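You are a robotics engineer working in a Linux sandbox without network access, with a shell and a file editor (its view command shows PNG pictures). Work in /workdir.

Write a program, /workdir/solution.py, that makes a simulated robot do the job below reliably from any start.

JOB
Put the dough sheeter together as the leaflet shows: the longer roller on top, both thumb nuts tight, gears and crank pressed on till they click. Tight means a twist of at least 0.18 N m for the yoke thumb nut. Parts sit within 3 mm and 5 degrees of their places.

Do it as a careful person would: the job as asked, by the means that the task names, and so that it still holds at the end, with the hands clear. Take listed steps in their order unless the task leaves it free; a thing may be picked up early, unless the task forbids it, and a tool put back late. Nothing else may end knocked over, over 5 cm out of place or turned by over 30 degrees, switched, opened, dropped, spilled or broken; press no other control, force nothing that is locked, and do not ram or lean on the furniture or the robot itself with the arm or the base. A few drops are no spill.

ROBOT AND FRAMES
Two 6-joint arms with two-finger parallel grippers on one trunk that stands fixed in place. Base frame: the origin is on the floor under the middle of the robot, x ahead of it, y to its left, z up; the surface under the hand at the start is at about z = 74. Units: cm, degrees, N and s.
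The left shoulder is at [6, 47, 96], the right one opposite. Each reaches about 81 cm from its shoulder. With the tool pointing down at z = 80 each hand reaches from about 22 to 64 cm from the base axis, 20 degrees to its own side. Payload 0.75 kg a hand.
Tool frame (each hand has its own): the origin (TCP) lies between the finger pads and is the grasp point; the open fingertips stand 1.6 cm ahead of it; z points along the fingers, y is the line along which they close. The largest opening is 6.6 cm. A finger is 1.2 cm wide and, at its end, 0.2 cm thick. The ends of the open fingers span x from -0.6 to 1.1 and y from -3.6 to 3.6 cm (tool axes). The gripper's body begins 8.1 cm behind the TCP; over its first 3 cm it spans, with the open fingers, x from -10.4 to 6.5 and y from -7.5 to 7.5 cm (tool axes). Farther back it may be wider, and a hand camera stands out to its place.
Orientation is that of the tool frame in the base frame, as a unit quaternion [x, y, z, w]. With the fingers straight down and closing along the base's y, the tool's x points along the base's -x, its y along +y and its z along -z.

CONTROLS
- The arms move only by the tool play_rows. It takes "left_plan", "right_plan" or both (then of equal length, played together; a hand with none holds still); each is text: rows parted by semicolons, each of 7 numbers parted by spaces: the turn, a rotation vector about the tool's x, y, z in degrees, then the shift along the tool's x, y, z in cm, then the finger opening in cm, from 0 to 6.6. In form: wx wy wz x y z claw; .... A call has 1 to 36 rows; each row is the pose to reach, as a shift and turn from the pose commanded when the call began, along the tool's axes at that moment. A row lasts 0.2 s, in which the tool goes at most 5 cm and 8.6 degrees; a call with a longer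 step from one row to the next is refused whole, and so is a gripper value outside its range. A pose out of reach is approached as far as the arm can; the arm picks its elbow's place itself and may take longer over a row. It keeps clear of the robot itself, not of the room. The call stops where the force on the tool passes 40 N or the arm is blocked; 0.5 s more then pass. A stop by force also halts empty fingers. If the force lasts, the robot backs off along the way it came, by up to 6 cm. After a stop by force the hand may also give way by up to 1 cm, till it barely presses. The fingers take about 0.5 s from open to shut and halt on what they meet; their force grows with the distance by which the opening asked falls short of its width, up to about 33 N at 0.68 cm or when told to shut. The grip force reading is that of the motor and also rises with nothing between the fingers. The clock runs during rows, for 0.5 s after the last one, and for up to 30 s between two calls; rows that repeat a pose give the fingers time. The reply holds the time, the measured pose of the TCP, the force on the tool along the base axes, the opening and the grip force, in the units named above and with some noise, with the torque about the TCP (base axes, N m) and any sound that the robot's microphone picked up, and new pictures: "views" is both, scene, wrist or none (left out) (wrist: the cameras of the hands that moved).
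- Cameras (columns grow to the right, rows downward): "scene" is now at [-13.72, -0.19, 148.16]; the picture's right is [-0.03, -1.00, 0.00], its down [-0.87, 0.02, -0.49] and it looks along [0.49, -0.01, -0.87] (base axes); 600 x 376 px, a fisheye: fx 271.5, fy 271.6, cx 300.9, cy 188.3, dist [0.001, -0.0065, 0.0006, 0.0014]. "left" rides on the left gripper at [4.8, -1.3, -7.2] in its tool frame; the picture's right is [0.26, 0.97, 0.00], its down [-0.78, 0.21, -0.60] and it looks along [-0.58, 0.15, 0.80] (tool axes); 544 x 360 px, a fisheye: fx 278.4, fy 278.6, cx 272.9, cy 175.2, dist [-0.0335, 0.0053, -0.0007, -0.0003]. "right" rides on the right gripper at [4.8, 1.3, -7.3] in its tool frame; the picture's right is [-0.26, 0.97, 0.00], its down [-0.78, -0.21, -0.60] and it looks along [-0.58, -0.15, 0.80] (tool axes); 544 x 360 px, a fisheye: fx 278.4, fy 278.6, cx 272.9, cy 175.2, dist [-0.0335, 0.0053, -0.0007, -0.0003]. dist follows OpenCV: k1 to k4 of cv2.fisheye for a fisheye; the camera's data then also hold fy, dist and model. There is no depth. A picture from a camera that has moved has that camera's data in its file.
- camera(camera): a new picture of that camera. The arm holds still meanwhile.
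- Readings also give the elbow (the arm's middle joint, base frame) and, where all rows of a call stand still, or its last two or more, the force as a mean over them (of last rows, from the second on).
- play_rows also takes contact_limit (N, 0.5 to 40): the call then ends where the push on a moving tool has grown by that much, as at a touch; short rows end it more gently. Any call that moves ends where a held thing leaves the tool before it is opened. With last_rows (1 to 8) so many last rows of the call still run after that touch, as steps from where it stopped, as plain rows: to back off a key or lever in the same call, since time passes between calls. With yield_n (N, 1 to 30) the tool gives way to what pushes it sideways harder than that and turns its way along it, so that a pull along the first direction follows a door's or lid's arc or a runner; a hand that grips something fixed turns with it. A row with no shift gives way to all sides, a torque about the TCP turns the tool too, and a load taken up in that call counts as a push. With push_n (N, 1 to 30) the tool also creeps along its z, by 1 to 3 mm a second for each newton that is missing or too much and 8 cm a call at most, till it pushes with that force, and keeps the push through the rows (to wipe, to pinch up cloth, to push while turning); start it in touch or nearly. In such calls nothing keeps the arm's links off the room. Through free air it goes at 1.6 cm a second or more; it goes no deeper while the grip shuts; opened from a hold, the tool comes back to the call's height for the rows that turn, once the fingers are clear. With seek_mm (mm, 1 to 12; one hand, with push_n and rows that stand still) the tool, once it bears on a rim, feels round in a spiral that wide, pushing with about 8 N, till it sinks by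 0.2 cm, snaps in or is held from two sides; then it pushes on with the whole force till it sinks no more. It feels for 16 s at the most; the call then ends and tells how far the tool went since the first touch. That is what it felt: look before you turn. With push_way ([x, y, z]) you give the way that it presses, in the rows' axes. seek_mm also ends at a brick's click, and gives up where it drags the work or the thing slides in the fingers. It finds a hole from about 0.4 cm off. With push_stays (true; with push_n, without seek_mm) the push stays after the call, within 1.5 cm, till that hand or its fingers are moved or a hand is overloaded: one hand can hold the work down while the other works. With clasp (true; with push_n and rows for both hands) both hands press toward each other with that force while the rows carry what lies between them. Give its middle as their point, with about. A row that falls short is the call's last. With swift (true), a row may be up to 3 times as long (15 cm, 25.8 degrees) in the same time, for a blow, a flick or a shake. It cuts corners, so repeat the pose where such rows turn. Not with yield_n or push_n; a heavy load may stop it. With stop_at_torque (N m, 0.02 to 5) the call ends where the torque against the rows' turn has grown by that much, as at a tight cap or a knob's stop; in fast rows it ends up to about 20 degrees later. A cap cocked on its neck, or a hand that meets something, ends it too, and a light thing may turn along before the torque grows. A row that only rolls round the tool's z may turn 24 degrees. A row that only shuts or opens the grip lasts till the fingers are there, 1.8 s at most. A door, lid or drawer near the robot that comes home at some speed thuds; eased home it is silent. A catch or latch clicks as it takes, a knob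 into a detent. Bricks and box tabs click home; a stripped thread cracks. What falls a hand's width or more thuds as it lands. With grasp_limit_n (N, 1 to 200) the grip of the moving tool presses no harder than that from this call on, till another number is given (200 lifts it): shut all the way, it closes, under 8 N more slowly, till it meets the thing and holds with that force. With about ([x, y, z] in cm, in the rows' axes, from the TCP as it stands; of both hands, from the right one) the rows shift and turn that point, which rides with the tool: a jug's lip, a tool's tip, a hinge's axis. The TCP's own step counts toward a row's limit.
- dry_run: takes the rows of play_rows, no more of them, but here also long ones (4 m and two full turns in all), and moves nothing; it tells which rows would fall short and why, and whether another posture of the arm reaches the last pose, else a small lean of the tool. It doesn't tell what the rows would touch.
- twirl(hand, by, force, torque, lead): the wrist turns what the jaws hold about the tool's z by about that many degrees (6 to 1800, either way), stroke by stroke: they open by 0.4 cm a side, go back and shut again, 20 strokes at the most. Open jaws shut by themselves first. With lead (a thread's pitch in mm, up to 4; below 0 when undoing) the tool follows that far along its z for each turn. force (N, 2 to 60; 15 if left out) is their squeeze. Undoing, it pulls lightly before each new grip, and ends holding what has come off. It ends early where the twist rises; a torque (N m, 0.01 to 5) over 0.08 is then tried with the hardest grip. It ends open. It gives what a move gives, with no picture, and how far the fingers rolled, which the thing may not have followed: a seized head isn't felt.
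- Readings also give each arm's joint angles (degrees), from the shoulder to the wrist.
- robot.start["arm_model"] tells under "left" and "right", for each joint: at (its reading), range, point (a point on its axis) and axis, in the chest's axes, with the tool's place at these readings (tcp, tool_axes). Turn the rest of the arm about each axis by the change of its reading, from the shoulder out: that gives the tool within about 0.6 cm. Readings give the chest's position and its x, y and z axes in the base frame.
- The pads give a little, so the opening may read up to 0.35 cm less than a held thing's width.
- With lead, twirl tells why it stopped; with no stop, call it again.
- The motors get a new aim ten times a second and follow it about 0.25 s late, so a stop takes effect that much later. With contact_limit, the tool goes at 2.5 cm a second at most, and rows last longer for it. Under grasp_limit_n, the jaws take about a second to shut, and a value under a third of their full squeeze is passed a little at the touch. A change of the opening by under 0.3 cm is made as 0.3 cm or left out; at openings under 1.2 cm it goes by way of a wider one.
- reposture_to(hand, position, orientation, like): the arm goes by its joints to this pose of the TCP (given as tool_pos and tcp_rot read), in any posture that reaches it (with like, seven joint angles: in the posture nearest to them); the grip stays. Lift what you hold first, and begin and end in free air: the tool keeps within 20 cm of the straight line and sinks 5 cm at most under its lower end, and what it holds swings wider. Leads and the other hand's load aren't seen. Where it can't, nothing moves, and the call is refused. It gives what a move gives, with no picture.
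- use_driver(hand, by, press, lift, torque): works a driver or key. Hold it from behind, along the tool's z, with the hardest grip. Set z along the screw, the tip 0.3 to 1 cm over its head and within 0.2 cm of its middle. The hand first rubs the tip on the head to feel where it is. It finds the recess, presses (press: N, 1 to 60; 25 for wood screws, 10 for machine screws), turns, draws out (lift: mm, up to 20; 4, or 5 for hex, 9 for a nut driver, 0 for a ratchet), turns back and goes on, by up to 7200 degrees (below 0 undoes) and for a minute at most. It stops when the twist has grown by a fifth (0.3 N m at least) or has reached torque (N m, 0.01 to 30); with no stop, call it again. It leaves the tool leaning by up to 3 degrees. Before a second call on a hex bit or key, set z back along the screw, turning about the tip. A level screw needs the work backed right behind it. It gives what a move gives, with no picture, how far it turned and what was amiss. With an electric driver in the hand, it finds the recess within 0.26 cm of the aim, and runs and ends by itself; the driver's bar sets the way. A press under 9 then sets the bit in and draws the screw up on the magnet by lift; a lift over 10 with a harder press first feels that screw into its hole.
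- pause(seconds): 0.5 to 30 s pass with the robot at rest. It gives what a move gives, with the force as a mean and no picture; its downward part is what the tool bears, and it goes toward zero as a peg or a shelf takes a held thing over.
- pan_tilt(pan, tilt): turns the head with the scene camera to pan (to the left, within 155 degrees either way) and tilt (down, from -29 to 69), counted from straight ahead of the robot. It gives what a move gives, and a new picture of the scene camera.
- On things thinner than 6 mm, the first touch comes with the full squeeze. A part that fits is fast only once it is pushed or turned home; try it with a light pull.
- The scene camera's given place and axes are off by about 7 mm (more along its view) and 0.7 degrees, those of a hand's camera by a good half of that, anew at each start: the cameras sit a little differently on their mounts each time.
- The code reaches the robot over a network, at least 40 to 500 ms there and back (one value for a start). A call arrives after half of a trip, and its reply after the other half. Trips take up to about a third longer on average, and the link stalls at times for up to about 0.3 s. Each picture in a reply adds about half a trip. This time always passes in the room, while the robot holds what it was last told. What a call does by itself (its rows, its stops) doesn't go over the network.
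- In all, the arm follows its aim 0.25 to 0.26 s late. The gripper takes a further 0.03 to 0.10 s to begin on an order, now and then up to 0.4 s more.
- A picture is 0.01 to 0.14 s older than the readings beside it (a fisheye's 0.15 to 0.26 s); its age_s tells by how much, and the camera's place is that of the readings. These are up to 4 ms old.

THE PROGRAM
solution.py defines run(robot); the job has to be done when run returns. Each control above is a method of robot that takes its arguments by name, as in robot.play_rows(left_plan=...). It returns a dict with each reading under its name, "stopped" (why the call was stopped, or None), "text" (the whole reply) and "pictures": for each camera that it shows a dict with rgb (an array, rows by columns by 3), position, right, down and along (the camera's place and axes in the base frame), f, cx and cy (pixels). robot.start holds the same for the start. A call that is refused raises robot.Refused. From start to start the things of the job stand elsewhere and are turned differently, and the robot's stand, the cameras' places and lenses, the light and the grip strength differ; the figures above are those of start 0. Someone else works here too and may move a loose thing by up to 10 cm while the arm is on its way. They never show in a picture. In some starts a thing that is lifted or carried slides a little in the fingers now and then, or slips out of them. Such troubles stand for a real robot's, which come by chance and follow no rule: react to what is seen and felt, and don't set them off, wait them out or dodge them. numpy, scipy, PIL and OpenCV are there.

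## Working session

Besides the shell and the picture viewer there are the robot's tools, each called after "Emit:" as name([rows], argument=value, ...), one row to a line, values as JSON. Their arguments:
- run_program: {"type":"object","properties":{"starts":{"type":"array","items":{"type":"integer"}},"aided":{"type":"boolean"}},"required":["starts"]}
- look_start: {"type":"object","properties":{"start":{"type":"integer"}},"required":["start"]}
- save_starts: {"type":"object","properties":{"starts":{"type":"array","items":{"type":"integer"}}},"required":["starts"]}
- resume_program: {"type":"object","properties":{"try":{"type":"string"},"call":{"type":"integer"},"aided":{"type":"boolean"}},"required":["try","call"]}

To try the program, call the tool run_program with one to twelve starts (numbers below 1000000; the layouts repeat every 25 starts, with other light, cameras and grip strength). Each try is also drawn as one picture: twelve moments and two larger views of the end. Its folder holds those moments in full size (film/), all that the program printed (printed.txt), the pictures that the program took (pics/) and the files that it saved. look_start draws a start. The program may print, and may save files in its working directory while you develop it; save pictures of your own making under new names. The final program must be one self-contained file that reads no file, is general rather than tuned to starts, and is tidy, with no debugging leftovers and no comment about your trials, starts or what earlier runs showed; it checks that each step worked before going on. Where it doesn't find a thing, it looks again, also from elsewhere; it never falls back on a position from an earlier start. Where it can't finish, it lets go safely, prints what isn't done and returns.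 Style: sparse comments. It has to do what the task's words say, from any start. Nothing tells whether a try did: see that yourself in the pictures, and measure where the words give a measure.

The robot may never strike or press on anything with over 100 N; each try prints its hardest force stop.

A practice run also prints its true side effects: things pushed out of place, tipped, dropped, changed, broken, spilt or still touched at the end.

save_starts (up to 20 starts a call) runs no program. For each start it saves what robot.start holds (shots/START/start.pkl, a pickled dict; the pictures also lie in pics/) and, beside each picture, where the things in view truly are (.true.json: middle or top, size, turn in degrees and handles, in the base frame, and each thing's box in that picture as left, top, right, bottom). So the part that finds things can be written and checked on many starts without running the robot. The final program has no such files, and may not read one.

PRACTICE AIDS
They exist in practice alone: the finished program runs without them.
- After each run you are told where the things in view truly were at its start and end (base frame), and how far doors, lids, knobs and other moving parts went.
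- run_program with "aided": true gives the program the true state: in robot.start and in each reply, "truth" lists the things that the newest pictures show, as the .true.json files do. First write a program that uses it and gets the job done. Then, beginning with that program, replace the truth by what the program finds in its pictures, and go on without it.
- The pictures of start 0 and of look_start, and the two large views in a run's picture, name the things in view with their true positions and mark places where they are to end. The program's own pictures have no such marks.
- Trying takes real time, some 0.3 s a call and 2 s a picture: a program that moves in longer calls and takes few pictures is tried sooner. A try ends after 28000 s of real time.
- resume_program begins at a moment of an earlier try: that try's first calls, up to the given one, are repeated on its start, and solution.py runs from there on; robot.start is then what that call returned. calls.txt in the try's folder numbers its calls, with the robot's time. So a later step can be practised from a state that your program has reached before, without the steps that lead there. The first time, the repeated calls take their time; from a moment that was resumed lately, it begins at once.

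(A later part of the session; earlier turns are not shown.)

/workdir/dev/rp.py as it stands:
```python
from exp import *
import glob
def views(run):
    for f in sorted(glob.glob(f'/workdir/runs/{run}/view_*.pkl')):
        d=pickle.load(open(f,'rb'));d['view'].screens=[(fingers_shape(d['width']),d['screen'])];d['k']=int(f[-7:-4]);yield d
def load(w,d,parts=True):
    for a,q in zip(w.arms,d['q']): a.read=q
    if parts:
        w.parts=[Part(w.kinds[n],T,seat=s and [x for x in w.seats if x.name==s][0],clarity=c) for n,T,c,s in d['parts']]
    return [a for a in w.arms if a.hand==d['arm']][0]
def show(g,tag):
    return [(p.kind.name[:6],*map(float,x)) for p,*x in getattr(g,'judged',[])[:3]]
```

View /workdir/tmp/a.png

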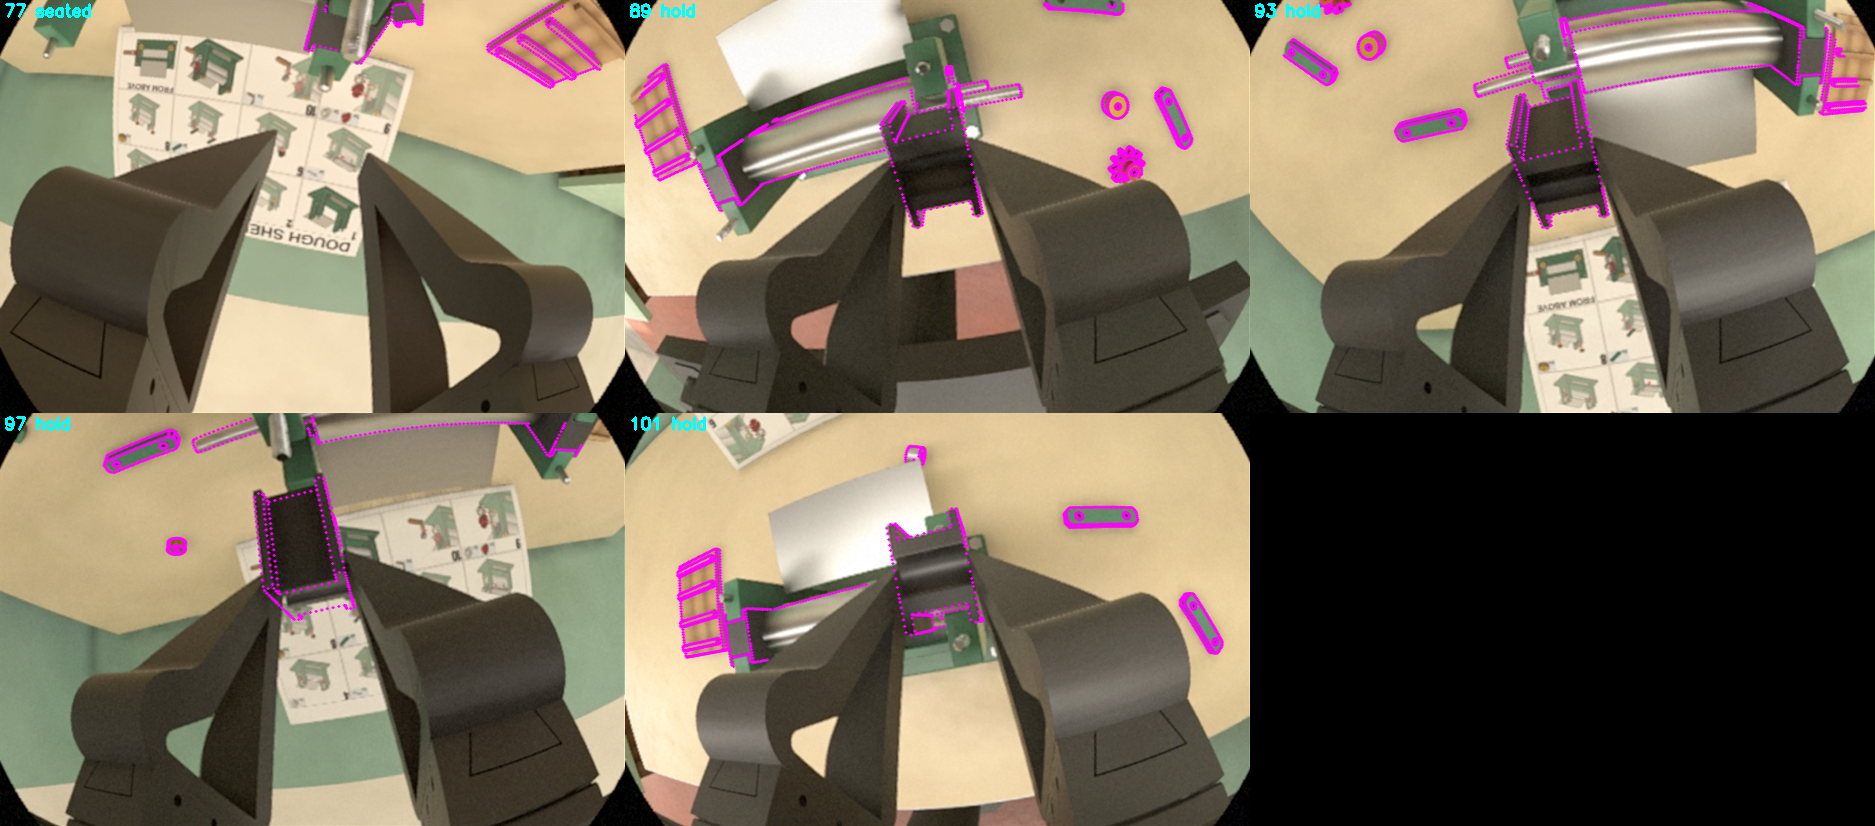

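```bash
cd /workdir/dev; ls; cat v1.py; tail -n 120 ../runs/063_start193/log.txt
```

```text
__pycache__
an1.py
an2.py
an3.py
an4.py
an5.py
an6.py
an7.py
b1.py
b2.py
ba0.py
build.py
c1.py
c10.py
c2.py
c8.py
c9.py
crop.py
d1.py
devtools.py
e172.py
e172b.py
ed.py
ex1.py
ex2.py
ex3.py
ex4.py
ex5.py
ex6.py
exp.py
fg0.py
fg1.py
fg2.py
fg3.py
fr0.py
fr1.py
frs.py
full.py
gfit.py
h1.py
h10.py
h11.py
h12.py
h13.py
h14.py
h15.py
h2.py
h3.py
h4.py
h5.py
h6.py
h7.py
h8.py
h9.py
hh1.py
hh2.py
k1.py
k2.py
k3.py
k4.py
k5.py
k6.py
k7.py
k8.py
k9.py
kin.py
l1.py
lf.py
lib.py
lib_old.py
lint.py
mont.py
mv.py
n1.py
n9.py
p1.py
p2.py
p3.py
parts0.py
pv.py
pv2.py
pw.py
r0.py
r1.py
r2.py
r3.py
rep.sh
rp.py
s1.py
s2.py
s3.py
s4.py
shapefit.py
show.py
st1.py
t1.py
t2.py
v1.py
v2.py
v3.py
v4.py
v5.py
v6.py
v7.py
v8.py
vis.py
from rp import *
# python v1.py run k,k,k [half] : logged views with the parts as believed
run=sys.argv[1];ks=eval('['+sys.argv[2]+']');half=int(sys.argv[3]) if len(sys.argv)>3 else 0
w=resume(f'{run}/ck_cal.pkl',None);ims=[]
for d in views(run):
    if d['k'] not in ks: continue
    arm=load(w,d);v=d['view'];t=w.parts[d['target']] if d['target'] is not None else None
    if d.get('held'): t=w.parts[d['held'][0]];t.pose=arm.tool@d['held'][1]
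    items=[(p.kind.shape,p.pose,(255,0,255),w.scenery([p])) for p in w.parts if half==0 or p is t]
    im=draw(v,items,at=t.centre,half=half,size=390,rot=False) if half and t else draw(v,items,sc=1.15,rot=False)
    cv2.putText(im,f'{d["k"]} {d.get("tag")}',(4,16),0,.55,(255,255,0),2);ims.append(im)
cv2.imwrite('../tmp/a.png',tile(ims,min(len(ims),5 if half else 3)))
  short -0.0 z [ 0.13  0.01 -0.99] right
  lined up [ 0.07  0.13  3.99  0.35 -0.53  0.11]
  feel 3.5 left 2.9 [-0.05 -0.1   2.9  -0.07  0.05 -0.31] [0.3 0.  0.8]
  feel 3.5 left 2.9 [-0.05 -0.1   2.9  -0.07  0.05 -0.31] [0.3 0.  0.8]
  feel 3.5 left 2.9 [-0.05 -0.1   2.9  -0.07  0.05 -0.31] [0.3 0.  0.8]
  feel 3.5 left 2.9 [-0.05 -0.1   2.9  -0.07  0.05 -0.31] [0.3 0.  0.8]
  feel 1.7 left 1.27 [-0.06 -0.08  1.27 -1.29 -0.39  0.07] [1.4 1.  1.5]
  feel 1.7 left 1.27 [-0.06 -0.08  1.27 -1.29 -0.39  0.07] [1.4 1.  1.5]
  feel 1.7 left 1.27 [-0.06 -0.08  1.27 -1.29 -0.39  0.07] [1.4 1.  1.5]
  feel 1.7 left 1.27 [-0.06 -0.08  1.27 -1.29 -0.39  0.07] [1.4 1.  1.5]
SETBACK right top bearing the right top bearing does not go down call 377
  laid [ 35.47 -11.64  74.  ] [-0.15 -0.09  0.   -0.07  0.14  0.28] [-3.1 -3.5  4.5]
  [view 94 table]
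right top bearing cost 2.38 right direct [ 35.33 -11.7   75.7 ] t 1155.9 call 385
  [view 95 table]
  hover [-0.07  0.07 -0.   -0.09  0.01 -0.19] 12.4 16
  at part [-0.08 -0.12  0.05  0.18 -0.22  0.05] open 4.7
  width 2.23 of 2.3 z [ 0.52 -0.33 -0.79] [ 0.4 -0.3  4.4]
  [view 96 hold]
  hold  [-0.08 -0.    0.02  0.36 -0.06  0.25] q 0.65 | loose [-0.12 -0.02  0.1   0.58  0.    0.39] 0.67
  [view 97 hold]
  hold  [ 0.05  0.01  0.02  0.08 -0.05 -0.37] q 0.56 | loose [ 0.07 -0.03  0.25  0.2   5.13  0.4 ] 0.67
  frame [0.   0.03 0.02 0.07 0.08 0.26] q 0.69 112.97
  short -0.0 z [ 0.61  0.   -0.79] right
  lined up [-0.01 -0.01  3.85 -0.08 -0.13  0.05]
  feel 3.5 left 2.98 [ 0.15 -0.09  2.98  0.2  -0.12 -0.15] [1.7 0.1 2.2]
  feel 3.5 left 2.98 [ 0.15 -0.09  2.98  0.2  -0.12 -0.15] [1.7 0.1 2.2]
  feel 3.5 left 2.98 [ 0.15 -0.09  2.98  0.2  -0.12 -0.15] [1.7 0.1 2.2]
  feel 3.5 left 2.98 [ 0.15 -0.09  2.98  0.2  -0.12 -0.15] [1.7 0.1 2.2]
  feel 1.7 left 1.72 [ 0.08  0.    1.72 -0.96 -0.83 -0.19] [-1.3 -0.9  8.6]
  feel 1.7 left 1.38 [-0.01 -0.12  1.38 -0.74 -0.3  -0.09] [ 7.9  6.1 -2.4]
  feel 1.7 left 1.38 [-0.01 -0.12  1.38 -0.74 -0.3  -0.09] [ 7.9  6.1 -2.4]
  feel 1.7 left 1.38 [-0.01 -0.12  1.38 -0.74 -0.3  -0.09] [ 7.9  6.1 -2.4]
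SETBACK right top bearing the right top bearing does not go down call 403
  laid [ 49.53 -30.52  74.  ] [-0.03 -0.06  0.16  0.08  0.02  0.05] [-5.8 -1.8  5.8]
  [view 98 table]
right top bearing cost 2.42 right direct [ 49.46 -30.53  75.7 ] t 1223.8 call 411
  [view 99 table]
  hover [-0.03  0.06  0.   -0.04  0.01  0.28] 11.79 16
  at part [-0.03 -0.07  0.01 -0.2   0.36 -0.03] open 4.7
  width 2.23 of 2.3 z [-0.46  0.4  -0.79] [-1.   0.3  0.9]
  [view 100 hold]
  hold  [ 0.01  0.01 -0.    0.06  0.03  0.45] q 0.67 | loose [-0.02 -0.    0.07  0.33 -0.77  0.56] 0.69
  [view 101 hold]
  hold  [-0.01  0.01  0.    0.03 -0.09  0.21] q 0.64 | loose [-0.02 -0.    0.02  0.27 -0.39  0.5 ] 0.64
  frame [0.04 0.01 0.03 0.06 0.   0.08] q 0.72 232.71
  short -0.0 z [ 0.61  0.   -0.79] right
  lined up [-0.01 -0.01  3.95  0.05  0.13 -0.15]
  feel 3.5 left 2.84 [-0.01 -0.06  2.84 -0.09  0.15 -0.29] [ 0.4 -0.3  2.3]
  feel 3.5 left 2.84 [-0.01 -0.06  2.84 -0.09  0.15 -0.29] [ 0.4 -0.3  2.3]
  feel 3.5 left 2.84 [-0.01 -0.06  2.84 -0.09  0.15 -0.29] [ 0.4 -0.3  2.3]
  feel 3.5 left 2.84 [-0.01 -0.06  2.84 -0.09  0.15 -0.29] [ 0.4 -0.3  2.3]
  feel 1.7 left 1.18 [-0.05 -0.1   1.18 -1.24 -0.06  0.02] [1.2 1.8 1.5]
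  feel 1.7 left 1.18 [-0.05 -0.1   1.18 -1.24 -0.06  0.02] [1.2 1.8 1.5]
  feel 1.7 left 1.18 [-0.05 -0.1   1.18 -1.24 -0.06  0.02] [1.2 1.8 1.5]
  feel 1.7 left 1.18 [-0.05 -0.1   1.18 -1.24 -0.06  0.02] [1.2 1.8 1.5]
SETBACK right top bearing the right top bearing does not go down call 428
  laid [36.31  2.89 74.  ] [-0.22  0.05  0.03  0.21  0.21  0.49] [-2.1 -3.7  2.7]
  [view 102 table]
right top bearing cost 5.71 right direct [36.11  2.97 75.7 ] t 1299.3 call 436
  [view 103 table]
  hover [-0.06 -0.04 -0.    0.01 -0.09 -0.97] 11.58 16
  at part [-0.05 -0.12  0.07 -0.19  0.13 -0.06] open 4.7
  width 2.23 of 2.3 z [-0.02  0.13 -0.99] [-1.3 -2.2  0.8]
  [view 104 hold]
  hold  [-0.1  -0.   -0.    0.37 -0.04  0.02] q 0.68 | loose [-0.11 -0.    0.    0.75 -0.2   0.11] 0.69
  [view 105 hold]
  hold SLID [0.01 0.02 0.01 0.2  0.09 0.38] q 0.49 | loose [0.07 0.   0.54 0.04 5.92 0.62] 0.67
  [view 106 hold]
  hold  [-0.01 -0.    0.01 -0.01 -0.06 -0.01] q 0.66 | loose [-0.02 -0.01  0.05  0.07 -0.31  0.03] 0.67
  frame [-0.01  0.02  0.03  0.16 -0.02  0.15] q 0.71 120.01
  short -0.0 z [ 0.23  0.01 -0.97] right
  lined up [-0.08 -0.04  3.83 -0.17  0.21 -0.16]
  feel 3.5 left 2.93 [ 0.02 -0.07  2.93 -0.05  0.06 -0.18] [2.  0.9 1.5]
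  feel 3.5 left 2.93 [ 0.02 -0.07  2.93 -0.05  0.06 -0.18] [2.  0.9 1.5]
  feel 3.5 left 2.93 [ 0.02 -0.07  2.93 -0.05  0.06 -0.18] [2.  0.9 1.5]
  feel 3.5 left 2.93 [ 0.02 -0.07  2.93 -0.05  0.06 -0.18] [2.  0.9 1.5]
  feel 1.7 left 1.17 [ 0.04 -0.12  1.17 -1.19 -0.3  -0.06] [1.5 1.  1.6]
  feel 1.7 left 1.17 [ 0.04 -0.12  1.17 -1.19 -0.3  -0.06] [1.5 1.  1.6]
  feel 1.7 left 1.17 [ 0.04 -0.12  1.17 -1.19 -0.3  -0.06] [1.5 1.  1.6]
  feel 1.7 left 1.17 [ 0.04 -0.12  1.17 -1.19 -0.3  -0.06] [1.5 1.  1.6]
SETBACK right top bearing the right top bearing does not go down call 454
  laid [ 34.74 -13.35  74.  ] [ 0.03  0.08 -0.01  0.16 -0.18  0.33] [0.8 0.7 4.7]
  [view 107 table]
right top bearing cost 5.51 right direct [ 34.66 -13.3   75.7 ] t 1367.8 call 461
  [view 108 table]
  hover [ 0.01 -0.   -0.   -0.06 -0.08 -0.11] 11.81 16
  at part [-0.08 -0.1   0.   -0.25  0.16 -0.29] open 4.7
  width 2.23 of 2.3 z [ 0.08  0.11 -0.99] [-0.6 -0.4  1.4]
  [view 109 hold]
  hold  [-0.15  0.01 -0.   -0.11 -0.17  0.2 ] q 0.67 | loose [-0.17  0.01  0.03 -0.28 -0.6   0.12] 0.68
  [view 110 hold]
  hold  [-0.03 -0.01 -0.   -0.07 -0.   -0.17] q 0.67 | loose [-0.03 -0.   -0.01 -0.14 -0.01 -0.2 ] 0.67
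  frame [ 0.   -0.02  0.02  0.03  0.03  0.05] q 0.66 185.29
  short -0.0 z [-0.13  0.   -0.99] right
  lined up [-0.06  0.01  3.96  0.04 -0.29  0.01]
  feel 3.5 left 2.92 [-0.02 -0.01  2.92  0.07 -0.29  0.04] [2.2 0.6 1.2]
  feel 3.5 left 2.92 [-0.02 -0.01  2.92  0.07 -0.29  0.04] [2.2 0.6 1.2]
  feel 3.5 left 2.92 [-0.02 -0.01  2.92  0.07 -0.29  0.04] [2.2 0.6 1.2]
  feel 3.5 left 2.92 [-0.02 -0.01  2.92  0.07 -0.29  0.04] [2.2 0.6 1.2]
  feel 1.7 left 1.2 [-0.02 -0.06  1.2  -1.39 -0.32 -0.06] [1.9 0.6 1.9]
  feel 1.7 left 1.2 [-0.02 -0.06  1.2  -1.39 -0.32 -0.06] [1.9 0.6 1.9]
  feel 1.7 left 1.2 [-0.02 -0.06  1.2  -1.39 -0.32 -0.06] [1.9 0.6 1.9]
  feel 1.7 left 1.2 [-0.02 -0.06  1.2  -1.39 -0.32 -0.06] [1.9 0.6 1.9]
SETBACK right top bearing the right top bearing does not go down call 476
FAILED Setback('the right top bearing does not go down') call 476
Traceback (most recent call last):
  File "/workdir/dev/exp.py", line 20, in job
    try: w.assemble();note('DONE')
         ~~~~~~~~~~^^
  File "/workdir/dev/lib.py", line 3040, in assemble
    self.persist(self.fit, seat)
    ~~~~~~~~~~~~^^^^^^^^^^^^^^^^
  File "/workdir/dev/lib.py", line 3029, in persist
    raise Setback(str(setback)) from None
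lib.Setback: the right top bearing does not go down

  laid [34.5 -6.7 74. ] [ 0.01  0.02  0.01  0.22 -0.21  0.09] [-1.  -2.2  1.9]
  [view 111 table]
t 1427.1 cpu 128 views 111 MB 220
```

```bash
cd /workdir/dev; grep -n "checkpoint s7" -A75 ../runs/063_start193/log.txt | head -130; python v1.py 063_start193 87,88,89,91,92,93,95,96,99,103 80
```

```text
209:== checkpoint s7 after call 293
210-right top bearing cost 18.17 left relay [61.26  3.13 75.7 ] t 921.3 call 293
211-  [view 78 table]
212-  hover [ 0.05 -0.03 -0.01 -0.03 -0.03 -0.35] 13.63 16
213-  at part [ 0.01  0.03 -0.02  0.54 -0.08  0.03] open 6.0
214-  width 3.47 of 3.6 z [ 0.49 -0.5  -0.71] [0.5 0.8 2. ]
215-  [view 79 hold]
216-  hold  [-0.03 -0.   -0.   -0.04 -0.01 -0.  ] q 0.72 | loose [-0.03 -0.   -0.01 -0.13 -0.07 -0.04] 0.72
217-SETBACK right top bearing m stopped: stopped in row 14 (left hand): the held thing left the tool call 301
218-right top bearing cost 35.94 left relay [59.67  6.23 75.15] t 956.0 call 306
219-  [view 81 table]
220-  hover [ 0.03  0.03 -0.   -0.    0.03  0.53] 9.87 16
221-  at part [-0.02  0.04  0.08 -0.25 -0.08 -0.04] open 6.0
222-  width 3.37 of 3.6 z [ 0.35 -0.62 -0.7 ] [-0.6  0.7  0. ]
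223-  [view 82 hold]
224-  hold  [-0.01  0.05 -0.02  0.24  0.27 -0.82] q 0.46 | loose [ 0.01 -0.05 -0.07  2.47  0.6   0.03] 0.5
225-  laid [37.26 -0.96 75.15] [ 0.   -0.08  0.04 -0.19 -0.07 -0.1 ] [-2.8  3.5  3.5]
226-  [view 83 table]
227-right top bearing cost 17.71 left relay [37.01 -2.68 75.14] t 992.2 call 320
228-  [view 84 table]
229-  hover [-0.03  0.01 -0.    0.    0.01 -0.52] 12.27 16
230-  at part [ 0.12 -0.01  0.    0.12 -0.09  0.05] open 6.0
231-  width 3.36 of 3.6 z [-0.13 -0.7  -0.7 ] [-0.5  0.2  0.8]
232-  [view 85 hold]
233-  hold  [-0.16 -0.02 -0.   -0.1   0.05  0.64] q 0.6 | loose [-0.18 -0.02  0.02 -0.22 -0.25  0.77] 0.61
234-  laid [36.99 -3.42 74.  ] [-0.02 -0.    0.04 -0.11  0.19  0.34] [-3.   2.8  4.4]
235-  [view 86 table]
236-right top bearing cost 0.06 right direct [36.98 -3.48 75.7 ] t 1024.1 call 333
237-  [view 87 table]
238-  hover [  0.03  -0.04   0.     0.05  -0.07 179.93] 11.48 16
239-  at part [-0.12  0.04  0.03 -0.15 -0.1   0.5 ] open 4.7
240-  width 2.23 of 2.3 z [ 0.14  0.   -0.99] [-1.3 -1.7  0.8]
241-  [view 88 hold]
242-  hold  [0.13 0.   0.01 0.22 0.13 0.45] q 0.69 | loose [ 0.13 -0.    0.03  0.52  0.45  0.65] 0.69
243-  [view 89 hold]
244-  hold  [-0.    0.    0.01  0.2  -0.07  0.19] q 0.64 | loose [-0.01 -0.    0.02  0.5  -0.23  0.33] 0.64
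245-  frame [ 0.05 -0.04  0.03 -0.04 -0.03  0.04] q 0.71 239.89
246-  short -0.0 z [ 0.13 -0.01 -0.99] right
247-  lined up [ 0.04 -0.01  3.79 -0.02 -0.11 -0.  ]
248-  feel 3.5 left 2.9 [-0.08 -0.04  2.9  -0.   -0.05 -0.13] [1.6 0.7 2.1]
249-  feel 3.5 left 2.9 [-0.08 -0.04  2.9  -0.   -0.05 -0.13] [1.6 0.7 2.1]
250-  feel 3.5 left 2.9 [-0.08 -0.04  2.9  -0.   -0.05 -0.13] [1.6 0.7 2.1]
251-  feel 3.5 left 2.9 [-0.08 -0.04  2.9  -0.   -0.05 -0.13] [1.6 0.7 2.1]
252-  feel 1.7 left 1.26 [-0.03 -0.02  1.26 -1.18 -0.38  0.27] [1.8 3.1 2.1]
253-  feel 1.7 left 1.26 [-0.03 -0.02  1.26 -1.18 -0.38  0.27] [1.8 3.1 2.1]
254-  feel 1.7 left 1.26 [-0.03 -0.02  1.26 -1.18 -0.38  0.27] [1.8 3.1 2.1]
255-  feel 1.7 left 1.26 [-0.03 -0.02  1.26 -1.18 -0.38  0.27] [1.8 3.1 2.1]
256-SETBACK right top bearing the right top bearing does not go down call 351
257-  laid [ 50.69 -30.96  74.  ] [-0.07 -0.02 -0.   -0.14  0.11  0.16] [ 0.9 -1.2  6.5]
258-  [view 90 table]
259-right top bearing cost 0.06 right direct [ 50.6  -30.96  75.7 ] t 1094.9 call 359
260-  [view 91 table]
261-  hover [-0.01 -0.06 -0.   -0.03 -0.05 -0.59] 11.81 16
262-  at part [-0.07 -0.04 -0.02 -0.    0.23  0.23] open 4.7
263-  width 2.23 of 2.3 z [ 0.03  0.13 -0.99] [1.4 0.6 9.6]
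264-  [view 92 hold]
265-  hold  [-0.05  0.    0.01  0.18 -0.16  0.26] q 0.68 | loose [-0.07 -0.01  0.06  0.41 -0.45  0.33] 0.68
266-  [view 93 hold]
267-  hold  [ 0.   -0.01  0.01  0.13 -0.11 -0.06] q 0.67 | loose [-0.01 -0.01  0.03  0.33 -0.38 -0.03] 0.67
268-  frame [ 0.04  0.01  0.03  0.1  -0.08  0.18] q 0.72 170.08
269-  short -0.0 z [ 0.13  0.01 -0.99] right
270-  lined up [ 0.07  0.13  3.99  0.35 -0.53  0.11]
271-  feel 3.5 left 2.9 [-0.05 -0.1   2.9  -0.07  0.05 -0.31] [0.3 0.  0.8]
272-  feel 3.5 left 2.9 [-0.05 -0.1   2.9  -0.07  0.05 -0.31] [0.3 0.  0.8]
273-  feel 3.5 left 2.9 [-0.05 -0.1   2.9  -0.07  0.05 -0.31] [0.3 0.  0.8]
274-  feel 3.5 left 2.9 [-0.05 -0.1   2.9  -0.07  0.05 -0.31] [0.3 0.  0.8]
275-  feel 1.7 left 1.27 [-0.06 -0.08  1.27 -1.29 -0.39  0.07] [1.4 1.  1.5]
276-  feel 1.7 left 1.27 [-0.06 -0.08  1.27 -1.29 -0.39  0.07] [1.4 1.  1.5]
277-  feel 1.7 left 1.27 [-0.06 -0.08  1.27 -1.29 -0.39  0.07] [1.4 1.  1.5]
278-  feel 1.7 left 1.27 [-0.06 -0.08  1.27 -1.29 -0.39  0.07] [1.4 1.  1.5]
279-SETBACK right top bearing the right top bearing does not go down call 377
280-  laid [ 35.47 -11.64  74.  ] [-0.15 -0.09  0.   -0.07  0.14  0.28] [-3.1 -3.5  4.5]
281-  [view 94 table]
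282-right top bearing cost 2.38 right direct [ 35.33 -11.7   75.7 ] t 1155.9 call 385
283-  [view 95 table]
284-  hover [-0.07  0.07 -0.   -0.09  0.01 -0.19] 12.4 16
```

View /workdir/tmp/a.png

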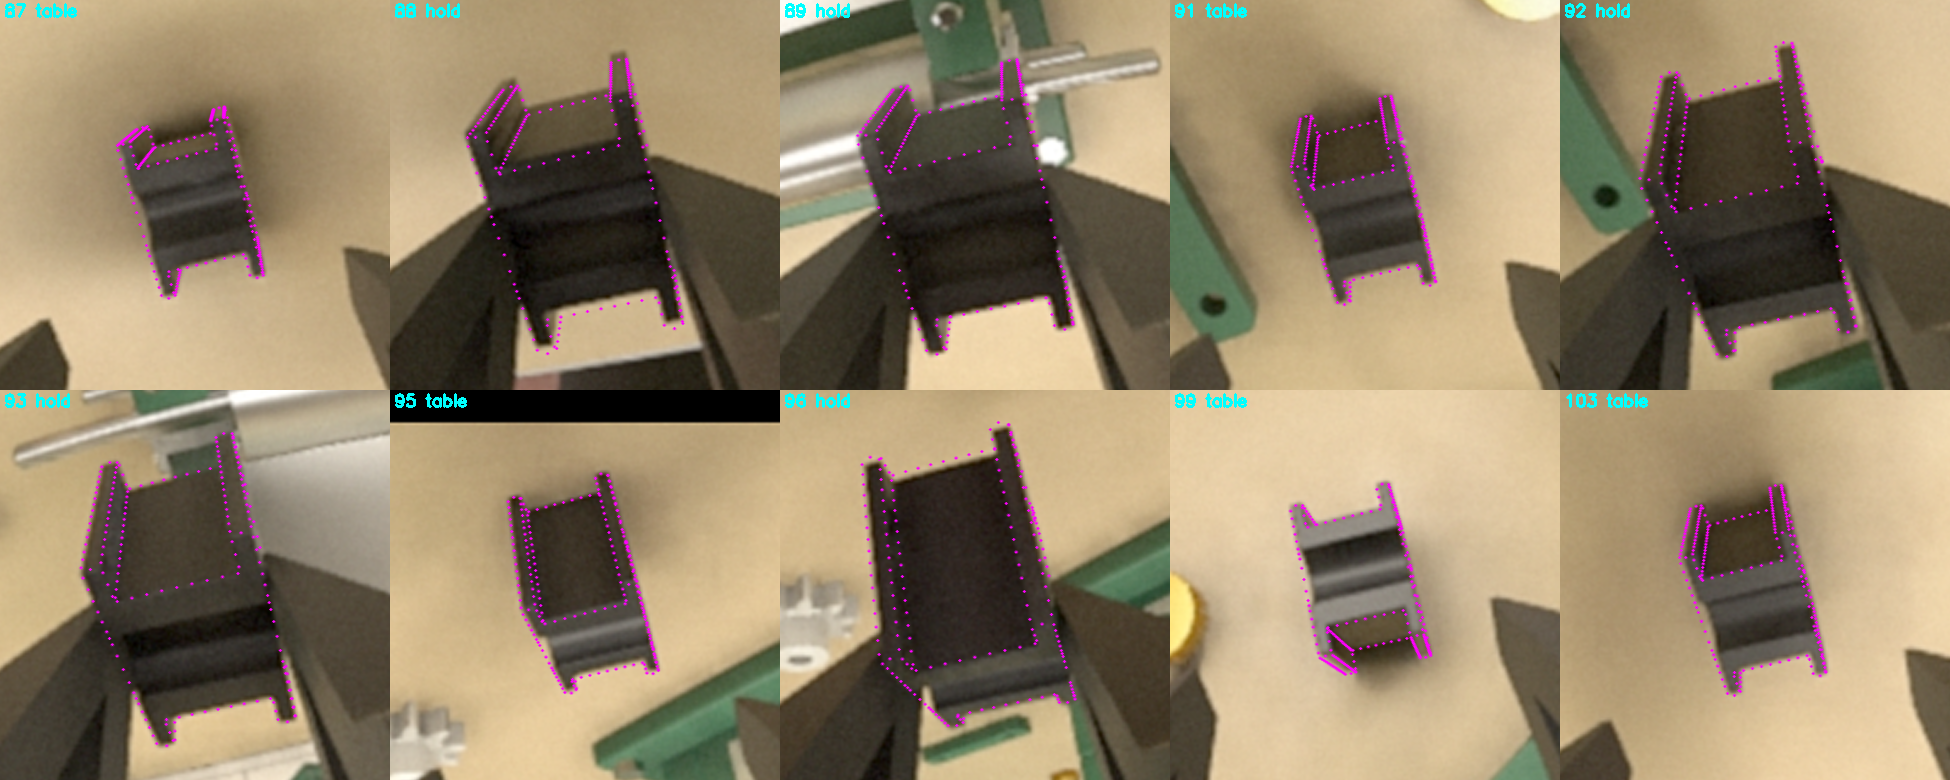

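```bash
cd /workdir/dev; python v1.py 063_start193 78,79,80,81,82,83,84,85,86 80; cat ../src/60_kinds.py
```

```text
# ---------------------------------------------------------------- the parts

SPARE = 0.7
THREAD, PITCH = 0.6, 0.1
MAKESHIFT = 14
TILTS = np.arange(-60, 61, 7.5)
LEANING = (TILTS / 30) ** 2


def grip_poses(point, closing, toward, tilts, slant=0.5):
    """Tool poses with the fingertips at a point, tilted about the line that they close along."""
    upright = rigid(np.column_stack([np.cross(closing, toward), closing, toward]), point)
    back = shift(-slant * np.abs(np.sin(np.radians(tilts)))[:, None] * toward)
    return back @ upright @ spin(Y, tilts) @ shift(-TIP)


def turns_about(axis, step):
    return spin(axis, np.arange(0, 360, step))


def products(a, b):
    return (a[:, None] @ b[None]).reshape(-1, 4, 4)


def flips(height):
    return np.array([EYE, shift(height * Z) @ spin(X, 180)])


@dataclass
class Grips:
    """Tool poses in a part's axes, with the part's width between the fingers and a cost for each."""
    tools: np.ndarray
    widths: np.ndarray
    costs: np.ndarray

    def __post_init__(self):
        self.widths, self.costs = (np.broadcast_to(a, self.tools.shape[:-2]) for a in (self.widths, self.costs))

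    def __getitem__(self, i):
        return Grips(self.tools[i], self.widths[i], self.costs[i])

    def __add__(self, other):
        return Grips(*map(np.concatenate, zip(vars(self).values(), vars(other).values())))

    def __len__(self):
        return len(self.tools)

    def gaps(self, obstacles, pose, spare, enough):
        gaps = np.zeros(len(self))
        for width in np.unique(self.widths):
            same = self.widths == width
            gaps[same] = obstacles.hand_gap(hand_body(round(width + spare, 1)), pose @ self.tools[same], enough)
        return gaps


NO_GRIPS = Grips(np.zeros((0, 4, 4)), 0, 0)


class Kind:
    """What parts of one kind have in common.

    turns are the moves that leave a part the same to the fingers, rests the ways it can lie on the table.
    """

    def __init__(self, name, colour, shape, bulk, turns, rests, grips=(), weight=0.03, painted=None):
        self.name, self.colour, self.shape, self.bulk, self.turns, self.weight = name, colour, shape, bulk, turns, weight
        self.painted = painted or shape.solids
        self.solid = Obstacles(bulk)
        self.outline = shape.points[::max(1, len(shape.points) // 400)]
        self.rests = [self.grounded(T) for T in rests]
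        grips = sum(grips, NO_GRIPS)
        self.grips = grips[grips.gaps(self.solid, EYE, 0.5, 0.1) > 0.05]

    def lowest(self, pose):
        return carry(pose, np.vstack(self.shape.solids))[:, 2].min()

    def grounded(self, pose):
        return shift(-np.r_[carry(pose, self.shape.centre)[:2], self.lowest(pose)]) @ pose

    def tilted(self, angle):
        """Ways to stand aslant on the table from which it falls upright, and not far."""
        poses = [self.grounded(T) for T in spin(X, angle) @ turns_about(Z, 15) @ self.rests[0]]
        return [T for T in poses if (carry(T, self.shape.centre) - carry(self.rests[0], self.shape.centre))[2] < 1.5]

    def alike(self, a, b):
        d = untwist(inverse(a) @ b @ self.turns)
        return ((norm(d[:, :3], axis=1) < 1) & (norm(d[:, 3:], axis=1) < 21)).any()

    def upright(self, pose):
        return (pose @ self.turns)[:, 2, :3].dot(self.rests[0][2, :3]).max() > 0.95

    def holds_firmly(self, tool):
        """Whether a tool pose is much like one of the grips that serve at the seat."""
        proper = products(self.turns, self.grips.tools[self.grips.costs < MAKESHIFT])
        return ((norm(carry(proper, TIP) - carry(tool, TIP), axis=1) < 0.8) & (np.abs(proper[:, :3, 1] @ tool[:3, 1]) > 0.95)).any()

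    def extents(self, grasps, splay=0.0):
        """How far a part so held reaches toward each of the two pads."""
        x, y, z = np.moveaxis(carry(grasps, self.outline) - TIP, -1, 0)
        pinched = (z < 0.1) & (np.abs(x) < 0.7 - 0.35 * z)
        return np.column_stack([np.where(pinched, side * y + splay * z, -9).max(1) for side in (1, -1)])

    def squeezed(self, grasp, width):
        """What becomes of a slanted grasp when the pads turn the part till they are so far apart."""
        turns = lattice([0], [0], [0], np.arange(-39, 40, 3), [0], np.arange(-39, 40, 3))
        grasps = shift(TIP) @ twist(turns) @ shift(-TIP) @ grasp
        extents = self.extents(grasps)
        k = (np.abs(extents.sum(1) - width - 0.1) + norm(turns, axis=1) / 200).argmin()
        return shift(np.diff(extents[k]) / 2 * Y) @ grasps[k]

    def makeshift_grips(self, tools):
        """Those of any tool poses that would hold the part, centred on it, and dearer the less square they are."""
        line = np.arange(-3.2, 3.21, 0.08)
        points = carry(tools, TIP - 0.2 * Z + line[:, None] * Y)
        inside = self.solid.nearest(points) < 0
        ends = np.c_[inside.argmax(1), len(line) - 1 - inside[:, ::-1].argmax(1)]
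        touches = np.take_along_axis(points, ends[..., None], 1)
        normals = unit(np.stack([self.solid.nearest(touches + 0.2 * a) - self.solid.nearest(touches - 0.2 * a)
                                 for a in np.eye(3)], -1))
        slant = angle_between(normals * [[-1], [1]], tools[:, None, :3, 1]).max(1)
        tools = tools @ shift(line[ends].mean(1)[:, None] * Y)
        widths = 2 * self.extents(inverse(tools), 0.1).max(1)
        lever = norm(touches.mean(1) - self.shape.centre, axis=1) * self.weight / 0.03
        grips = Grips(tools, np.ceil(4 * widths) / 4, MAKESHIFT + slant / 2.5 + lever)
        return grips[inside.any(1) & (slant < 35) & (lever < 15) & (widths > 0.3) & (widths < OPEN - SPARE - 0.25)]


HALF_TURNS = turns_about(Z, 180)


def bearing_kind(name, colour, height, top, bottom, level):
    grips = [Grips(grip_poses(level * Z, X, -Z, TILTS), 2.3, LEANING)]
    grips += [Grips(grip_poses(height / 2 * Z, closing, -Z, np.arange(45, 316, 15), 0) @ shift(height / 5 * Z), width, 5)
              for closing, width in ((X, 2.3), (Y, 3.6))]
    bulk = [crate((-1.15, 1.15), (-1.2, 1.2), (0, height))] + [crate((s * 0.87, s * 1.15), (-1.8, 1.8), (0, height)) for s in SIDES]
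    same = top == bottom
    return Kind(name, colour, bearing_shape(height, top, bottom), bulk,
                products(HALF_TURNS, flips(height)) if same else HALF_TURNS,
                [EYE, spin(Y, 90), spin(X, 90)] + [spin(X, 180)] * (not same), grips)


def roller_kind(name, end):
    grips = [Grips(grip_poses([-deep, 0, along], s * Y, -X, TILTS[2:-2], 0), 3.6, LEANING[2:-2] + along ** 2 + 6 * (0.6 - deep))
             for s in SIDES for along in (-1.5, 0, 1.5) for deep in (0.3, 0.6)]
    bulk = [rod(1.8, -BARREL * Z, BARREL * Z), rod(0.6, -JOURNAL * Z, end * Z)]
    return Kind(name, 'steel', roller_shape(end), bulk, turns_about(Z, 7.5), [spin(X, 90)], grips, weight=0.3)


def yoke_kind():
    grips = [Grips(grip_poses([0, y, 0.22], X, -Z, TILTS), 1.8, LEANING + abs(y)) for y in (0, -1.5, 1.5)]
    grips += [Grips(grip_poses(0.5 * (Z - X), s * Z, -X, TILTS[::2]), 1.0, 4) for s in SIDES]
    return Kind('yoke', 'green', yoke_shape(), [crate((-0.9, 0.9), (-4, 4), (0, 1))], products(HALF_TURNS, flips(1)),
                [EYE, spin(Y, 90)], grips)


def nut_kind():
    """It looks alike both ways up, but takes the thread only from below."""
    from_above = grip_poses(0.25 * Z, X, -Z, TILTS, 0.4)
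    grips = [Grips(flip @ from_above, 2.5, LEANING) for flip in flips(1.2)]
    grips += [Grips(grip_poses(0.6 * Z - 0.4 * X, Z, -X, TILTS[8:9]), 1.2, MAKESHIFT)]
    return Kind('thumb nut', 'brass', nut_shape(), [rod(1.26, (0, 0, 0), 1.2 * Z)], turns_about(Z, 15), [EYE, spin(X, 90)], grips)


def gear_kind(name, colour):
    grips = [Grips(grip_poses(1.2 * Z, X, -Z, TILTS), 2.06, LEANING / 2),
             Grips(grip_poses(1.7 * Z, X, -Z, np.array([-100, -90, -75, 75, 90, 100]), 0) @ shift(0.4 * Z), 2.06, 4),
             Grips(grip_poses(0.45 * Z, X, -Z, np.arange(-180, 180, 15), 0) @ shift(0.25 * Z), 4.3, MAKESHIFT)]
    return Kind(name, colour, gear_shape(), [rod(2.17, (0, 0, 0), 0.95 * Z), rod(1.03, 0.95 * Z, 2.2 * Z)],
                turns_about(Z, 12), [EYE, spin(X, 180), spin(X, 133), spin(X, 90)], grips)


def crank_kind():
    steep = np.arange(0, 91, 7.5)
    grips = [Grips(grip_poses([0, -0.35 * t, level], s * X, -Z, -s * t * steep), 2.1, 8 * (level - 0.65) + (steep / 60) ** 2)
             for s in SIDES for t in SIDES for level in (0.65, 0.85)]
    grips += [Grips(grip_poses([3, 0.55 * t, 0.25], s * Z, t * Y, TILTS), 0.5, MAKESHIFT + LEANING) for s in SIDES for t in SIDES]
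    grips += [Grips(grip_poses([6, 0, level], s * X, -Z, np.arange(-135, 136, 15), 0) @ shift(0.45 * Z), 1.88, MAKESHIFT + level / 4)
              for s in SIDES for level in (2, 3.5)]
    bulk = [rod(1.06, (0, 0, 0), 1.4 * Z), crate((0, 6.9), (-0.75, 0.75), (0, 0.5)), rod(0.95, (6, 0, 0.5), (6, 0, 6))]
    shape = crank_shape()
    return Kind('crank', 'wood', shape, bulk, EYE[None], [spin(X, 90) @ spin(Z, -1), spin(X, -90) @ spin(Z, 1), EYE],
                grips, weight=0.07, painted=shape.solids[2:])


def make_kinds():
    rest = rest_shape()
    kinds = [bearing_kind('bottom bearing', 'brass', 1.4, 1, 0, 0.25), bearing_kind('middle bearing', 'white', 3.7, 1, 1, 2.15),
             bearing_kind('top bearing', 'black', 3.4, 0, 1, 2.15), roller_kind('lower roller', 10.75),
             roller_kind('upper roller', 12.25), yoke_kind(), nut_kind(), gear_kind('white gear', 'white'),
             gear_kind('red gear', 'red'), crank_kind(),
             Kind('roller rest', 'wood', rest, [crate(*np.c_[s.min(0), s.max(0)]) for s in rest.solids], HALF_TURNS, [EYE])]
    return {kind.name: kind for kind in kinds}


@dataclass(eq=False)
class Part:
    kind: Kind
    pose: np.ndarray
    grasp: np.ndarray = None
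    seat: 'Seat' = None
    home: np.ndarray = None  # its pose once it is down in that seat
    clicked: bool = False
    steady: bool = True  # the pictures show plainly how it sits in the fingers
    certain: bool = True  # a roller is, once two pictures agree on its shaft
    clarity: float = 0

    @property
    def centre(self):
        return carry(self.pose, self.kind.shape.centre)

    def grip(self, width, cost=0):
        return Grips(inverse(self.grasp), width, cost)

    def withdraw(self):
        """It has come out of a seat where it snagged; a small part may have turned in the fingers unseen."""
        self.seat, self.steady = None, self.steady and self.kind.shape.radius > 3.5

    def matches(self, other):
        return other.kind is self.kind and self.kind.alike(self.pose, other.pose)


@dataclass(eq=False)
class Catch:
    """A rim on which a part may snag, so far short of its seat.

    The part passes it leaning by a twist, and feels for the way by swaying; both are in the frame's axes.
    Pressed so far beyond the rim, it has passed once it has sunk by sink.
    """
    distance: float
    sways: np.ndarray
    lean: np.ndarray = 0
    press: float = 0.65
    sink: float = 0.3


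@dataclass(eq=False)
class Seat:
    """Where a part belongs, in the frame's axes.

    It goes in along way, is guided for the last depth cm and is let go at one of the shorts, or on its thread.
    Once let go, it may come to rest turned by one of the swings.
    """
    name: str
    kind: Kind
    pose: np.ndarray
    way: np.ndarray
    depth: float
    catches: list
    shorts: tuple = (0,)
    turns: np.ndarray = None
    swings: tuple = ()
    thread: float = 0

    @property
    def snaps(self):
        return bool(self.way[1])

    @property
    def middle(self):
        """The point of the part that stays put when it swings."""
        return self.kind.shape.centre * (Z if self.snaps else 1)

    def short_by(self, distance):
        return shift(-np.asarray(distance, float)[..., None] * self.way) @ self.pose


def make_seats(kinds):
    """In the leaflet's order."""
    x, y, z, roll, pitch, yaw = np.eye(6)

    def pair(name, place, level, top, last=None, press=0.65, **more):
        return [Seat(f'{word} {name}', kinds[name], shift([place, s * CHEEK, level]) @ spin(Z, 90), -Z, top - level,
                     [Catch(top - level, np.array([x, y, 6 * yaw]), press=press)] + ([last(s)] if last else []), **more)
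                for word, s in (('left', 1), ('right', -1))]

    def barrel_end(side):
        return Catch(1.7, np.array([0.5 * x, y, 6 * roll]), side * (0.25 * y + 1.5 * roll))

    def pin(_side):
        return Catch(1.0, np.array([x, 0.5 * y + np.degrees(0.5 / STUD) * yaw, 0 * x]))

    def roller(name, level):
        """The barrel dips one end between the bearings' flanges, and is then drawn toward that end."""
        return [Seat(name, kinds[name], shift(level * Z) @ spin(X, 90), -Z, POST_TOP + 1.8 - level,
                     [Catch(distance, np.array([0.5 * x, y, 3 * yaw]), aside * y + 3 * roll, sink=sink)
                      for distance, aside, sink in ((2.05, 0.45, 0.3), (1.4, -0.4, 0.45))])]

    def on_shaft(name, place, level, depth, *catches, **more):
        return [Seat(name, kinds[name], shift([0, place, level]) @ spin(X, 90), Y, depth,
                     [Catch(depth, np.array([x, z, 6 * pitch]), press=0.82, sink=0.5), *catches], **more)]

    teeth = Catch(0.95, np.array([45 * pitch, 0.5 * z, 0.5 * x]))
    drops = tuple(np.arange(0, 3.6, 0.35))
    tumbles = shift(0.7 * Z) @ spin(X, np.array([60, 90, 120, -60, -90, -120])) @ shift(-0.7 * Z)
    return (pair('bottom bearing', 0, SLOT_FLOOR, POST_TOP, shorts=drops, swings=tumbles) + roller('lower roller', LOWER_AXIS)
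            + pair('middle bearing', 0, LOWER_AXIS, POST_TOP, barrel_end) + roller('upper roller', UPPER_AXIS)
            + pair('top bearing', 0, UPPER_AXIS, POST_TOP, barrel_end)
            + pair('yoke', 0, POST_TOP, STUD_TOP, pin) + pair('thumb nut', -STUD, POST_TOP + 1, STUD_TOP, press=0.75, thread=THREAD)
            + on_shaft('white gear', -JOURNAL, LOWER_AXIS, 2.0) + on_shaft('red gear', -JOURNAL, UPPER_AXIS, 3.5, teeth)
            + on_shaft('crank', -JOURNAL - 2.2, UPPER_AXIS, 1.3, turns=HALF_TURNS, swings=turns_about(Z, 30)[1:]))
```

View /workdir/tmp/a.png

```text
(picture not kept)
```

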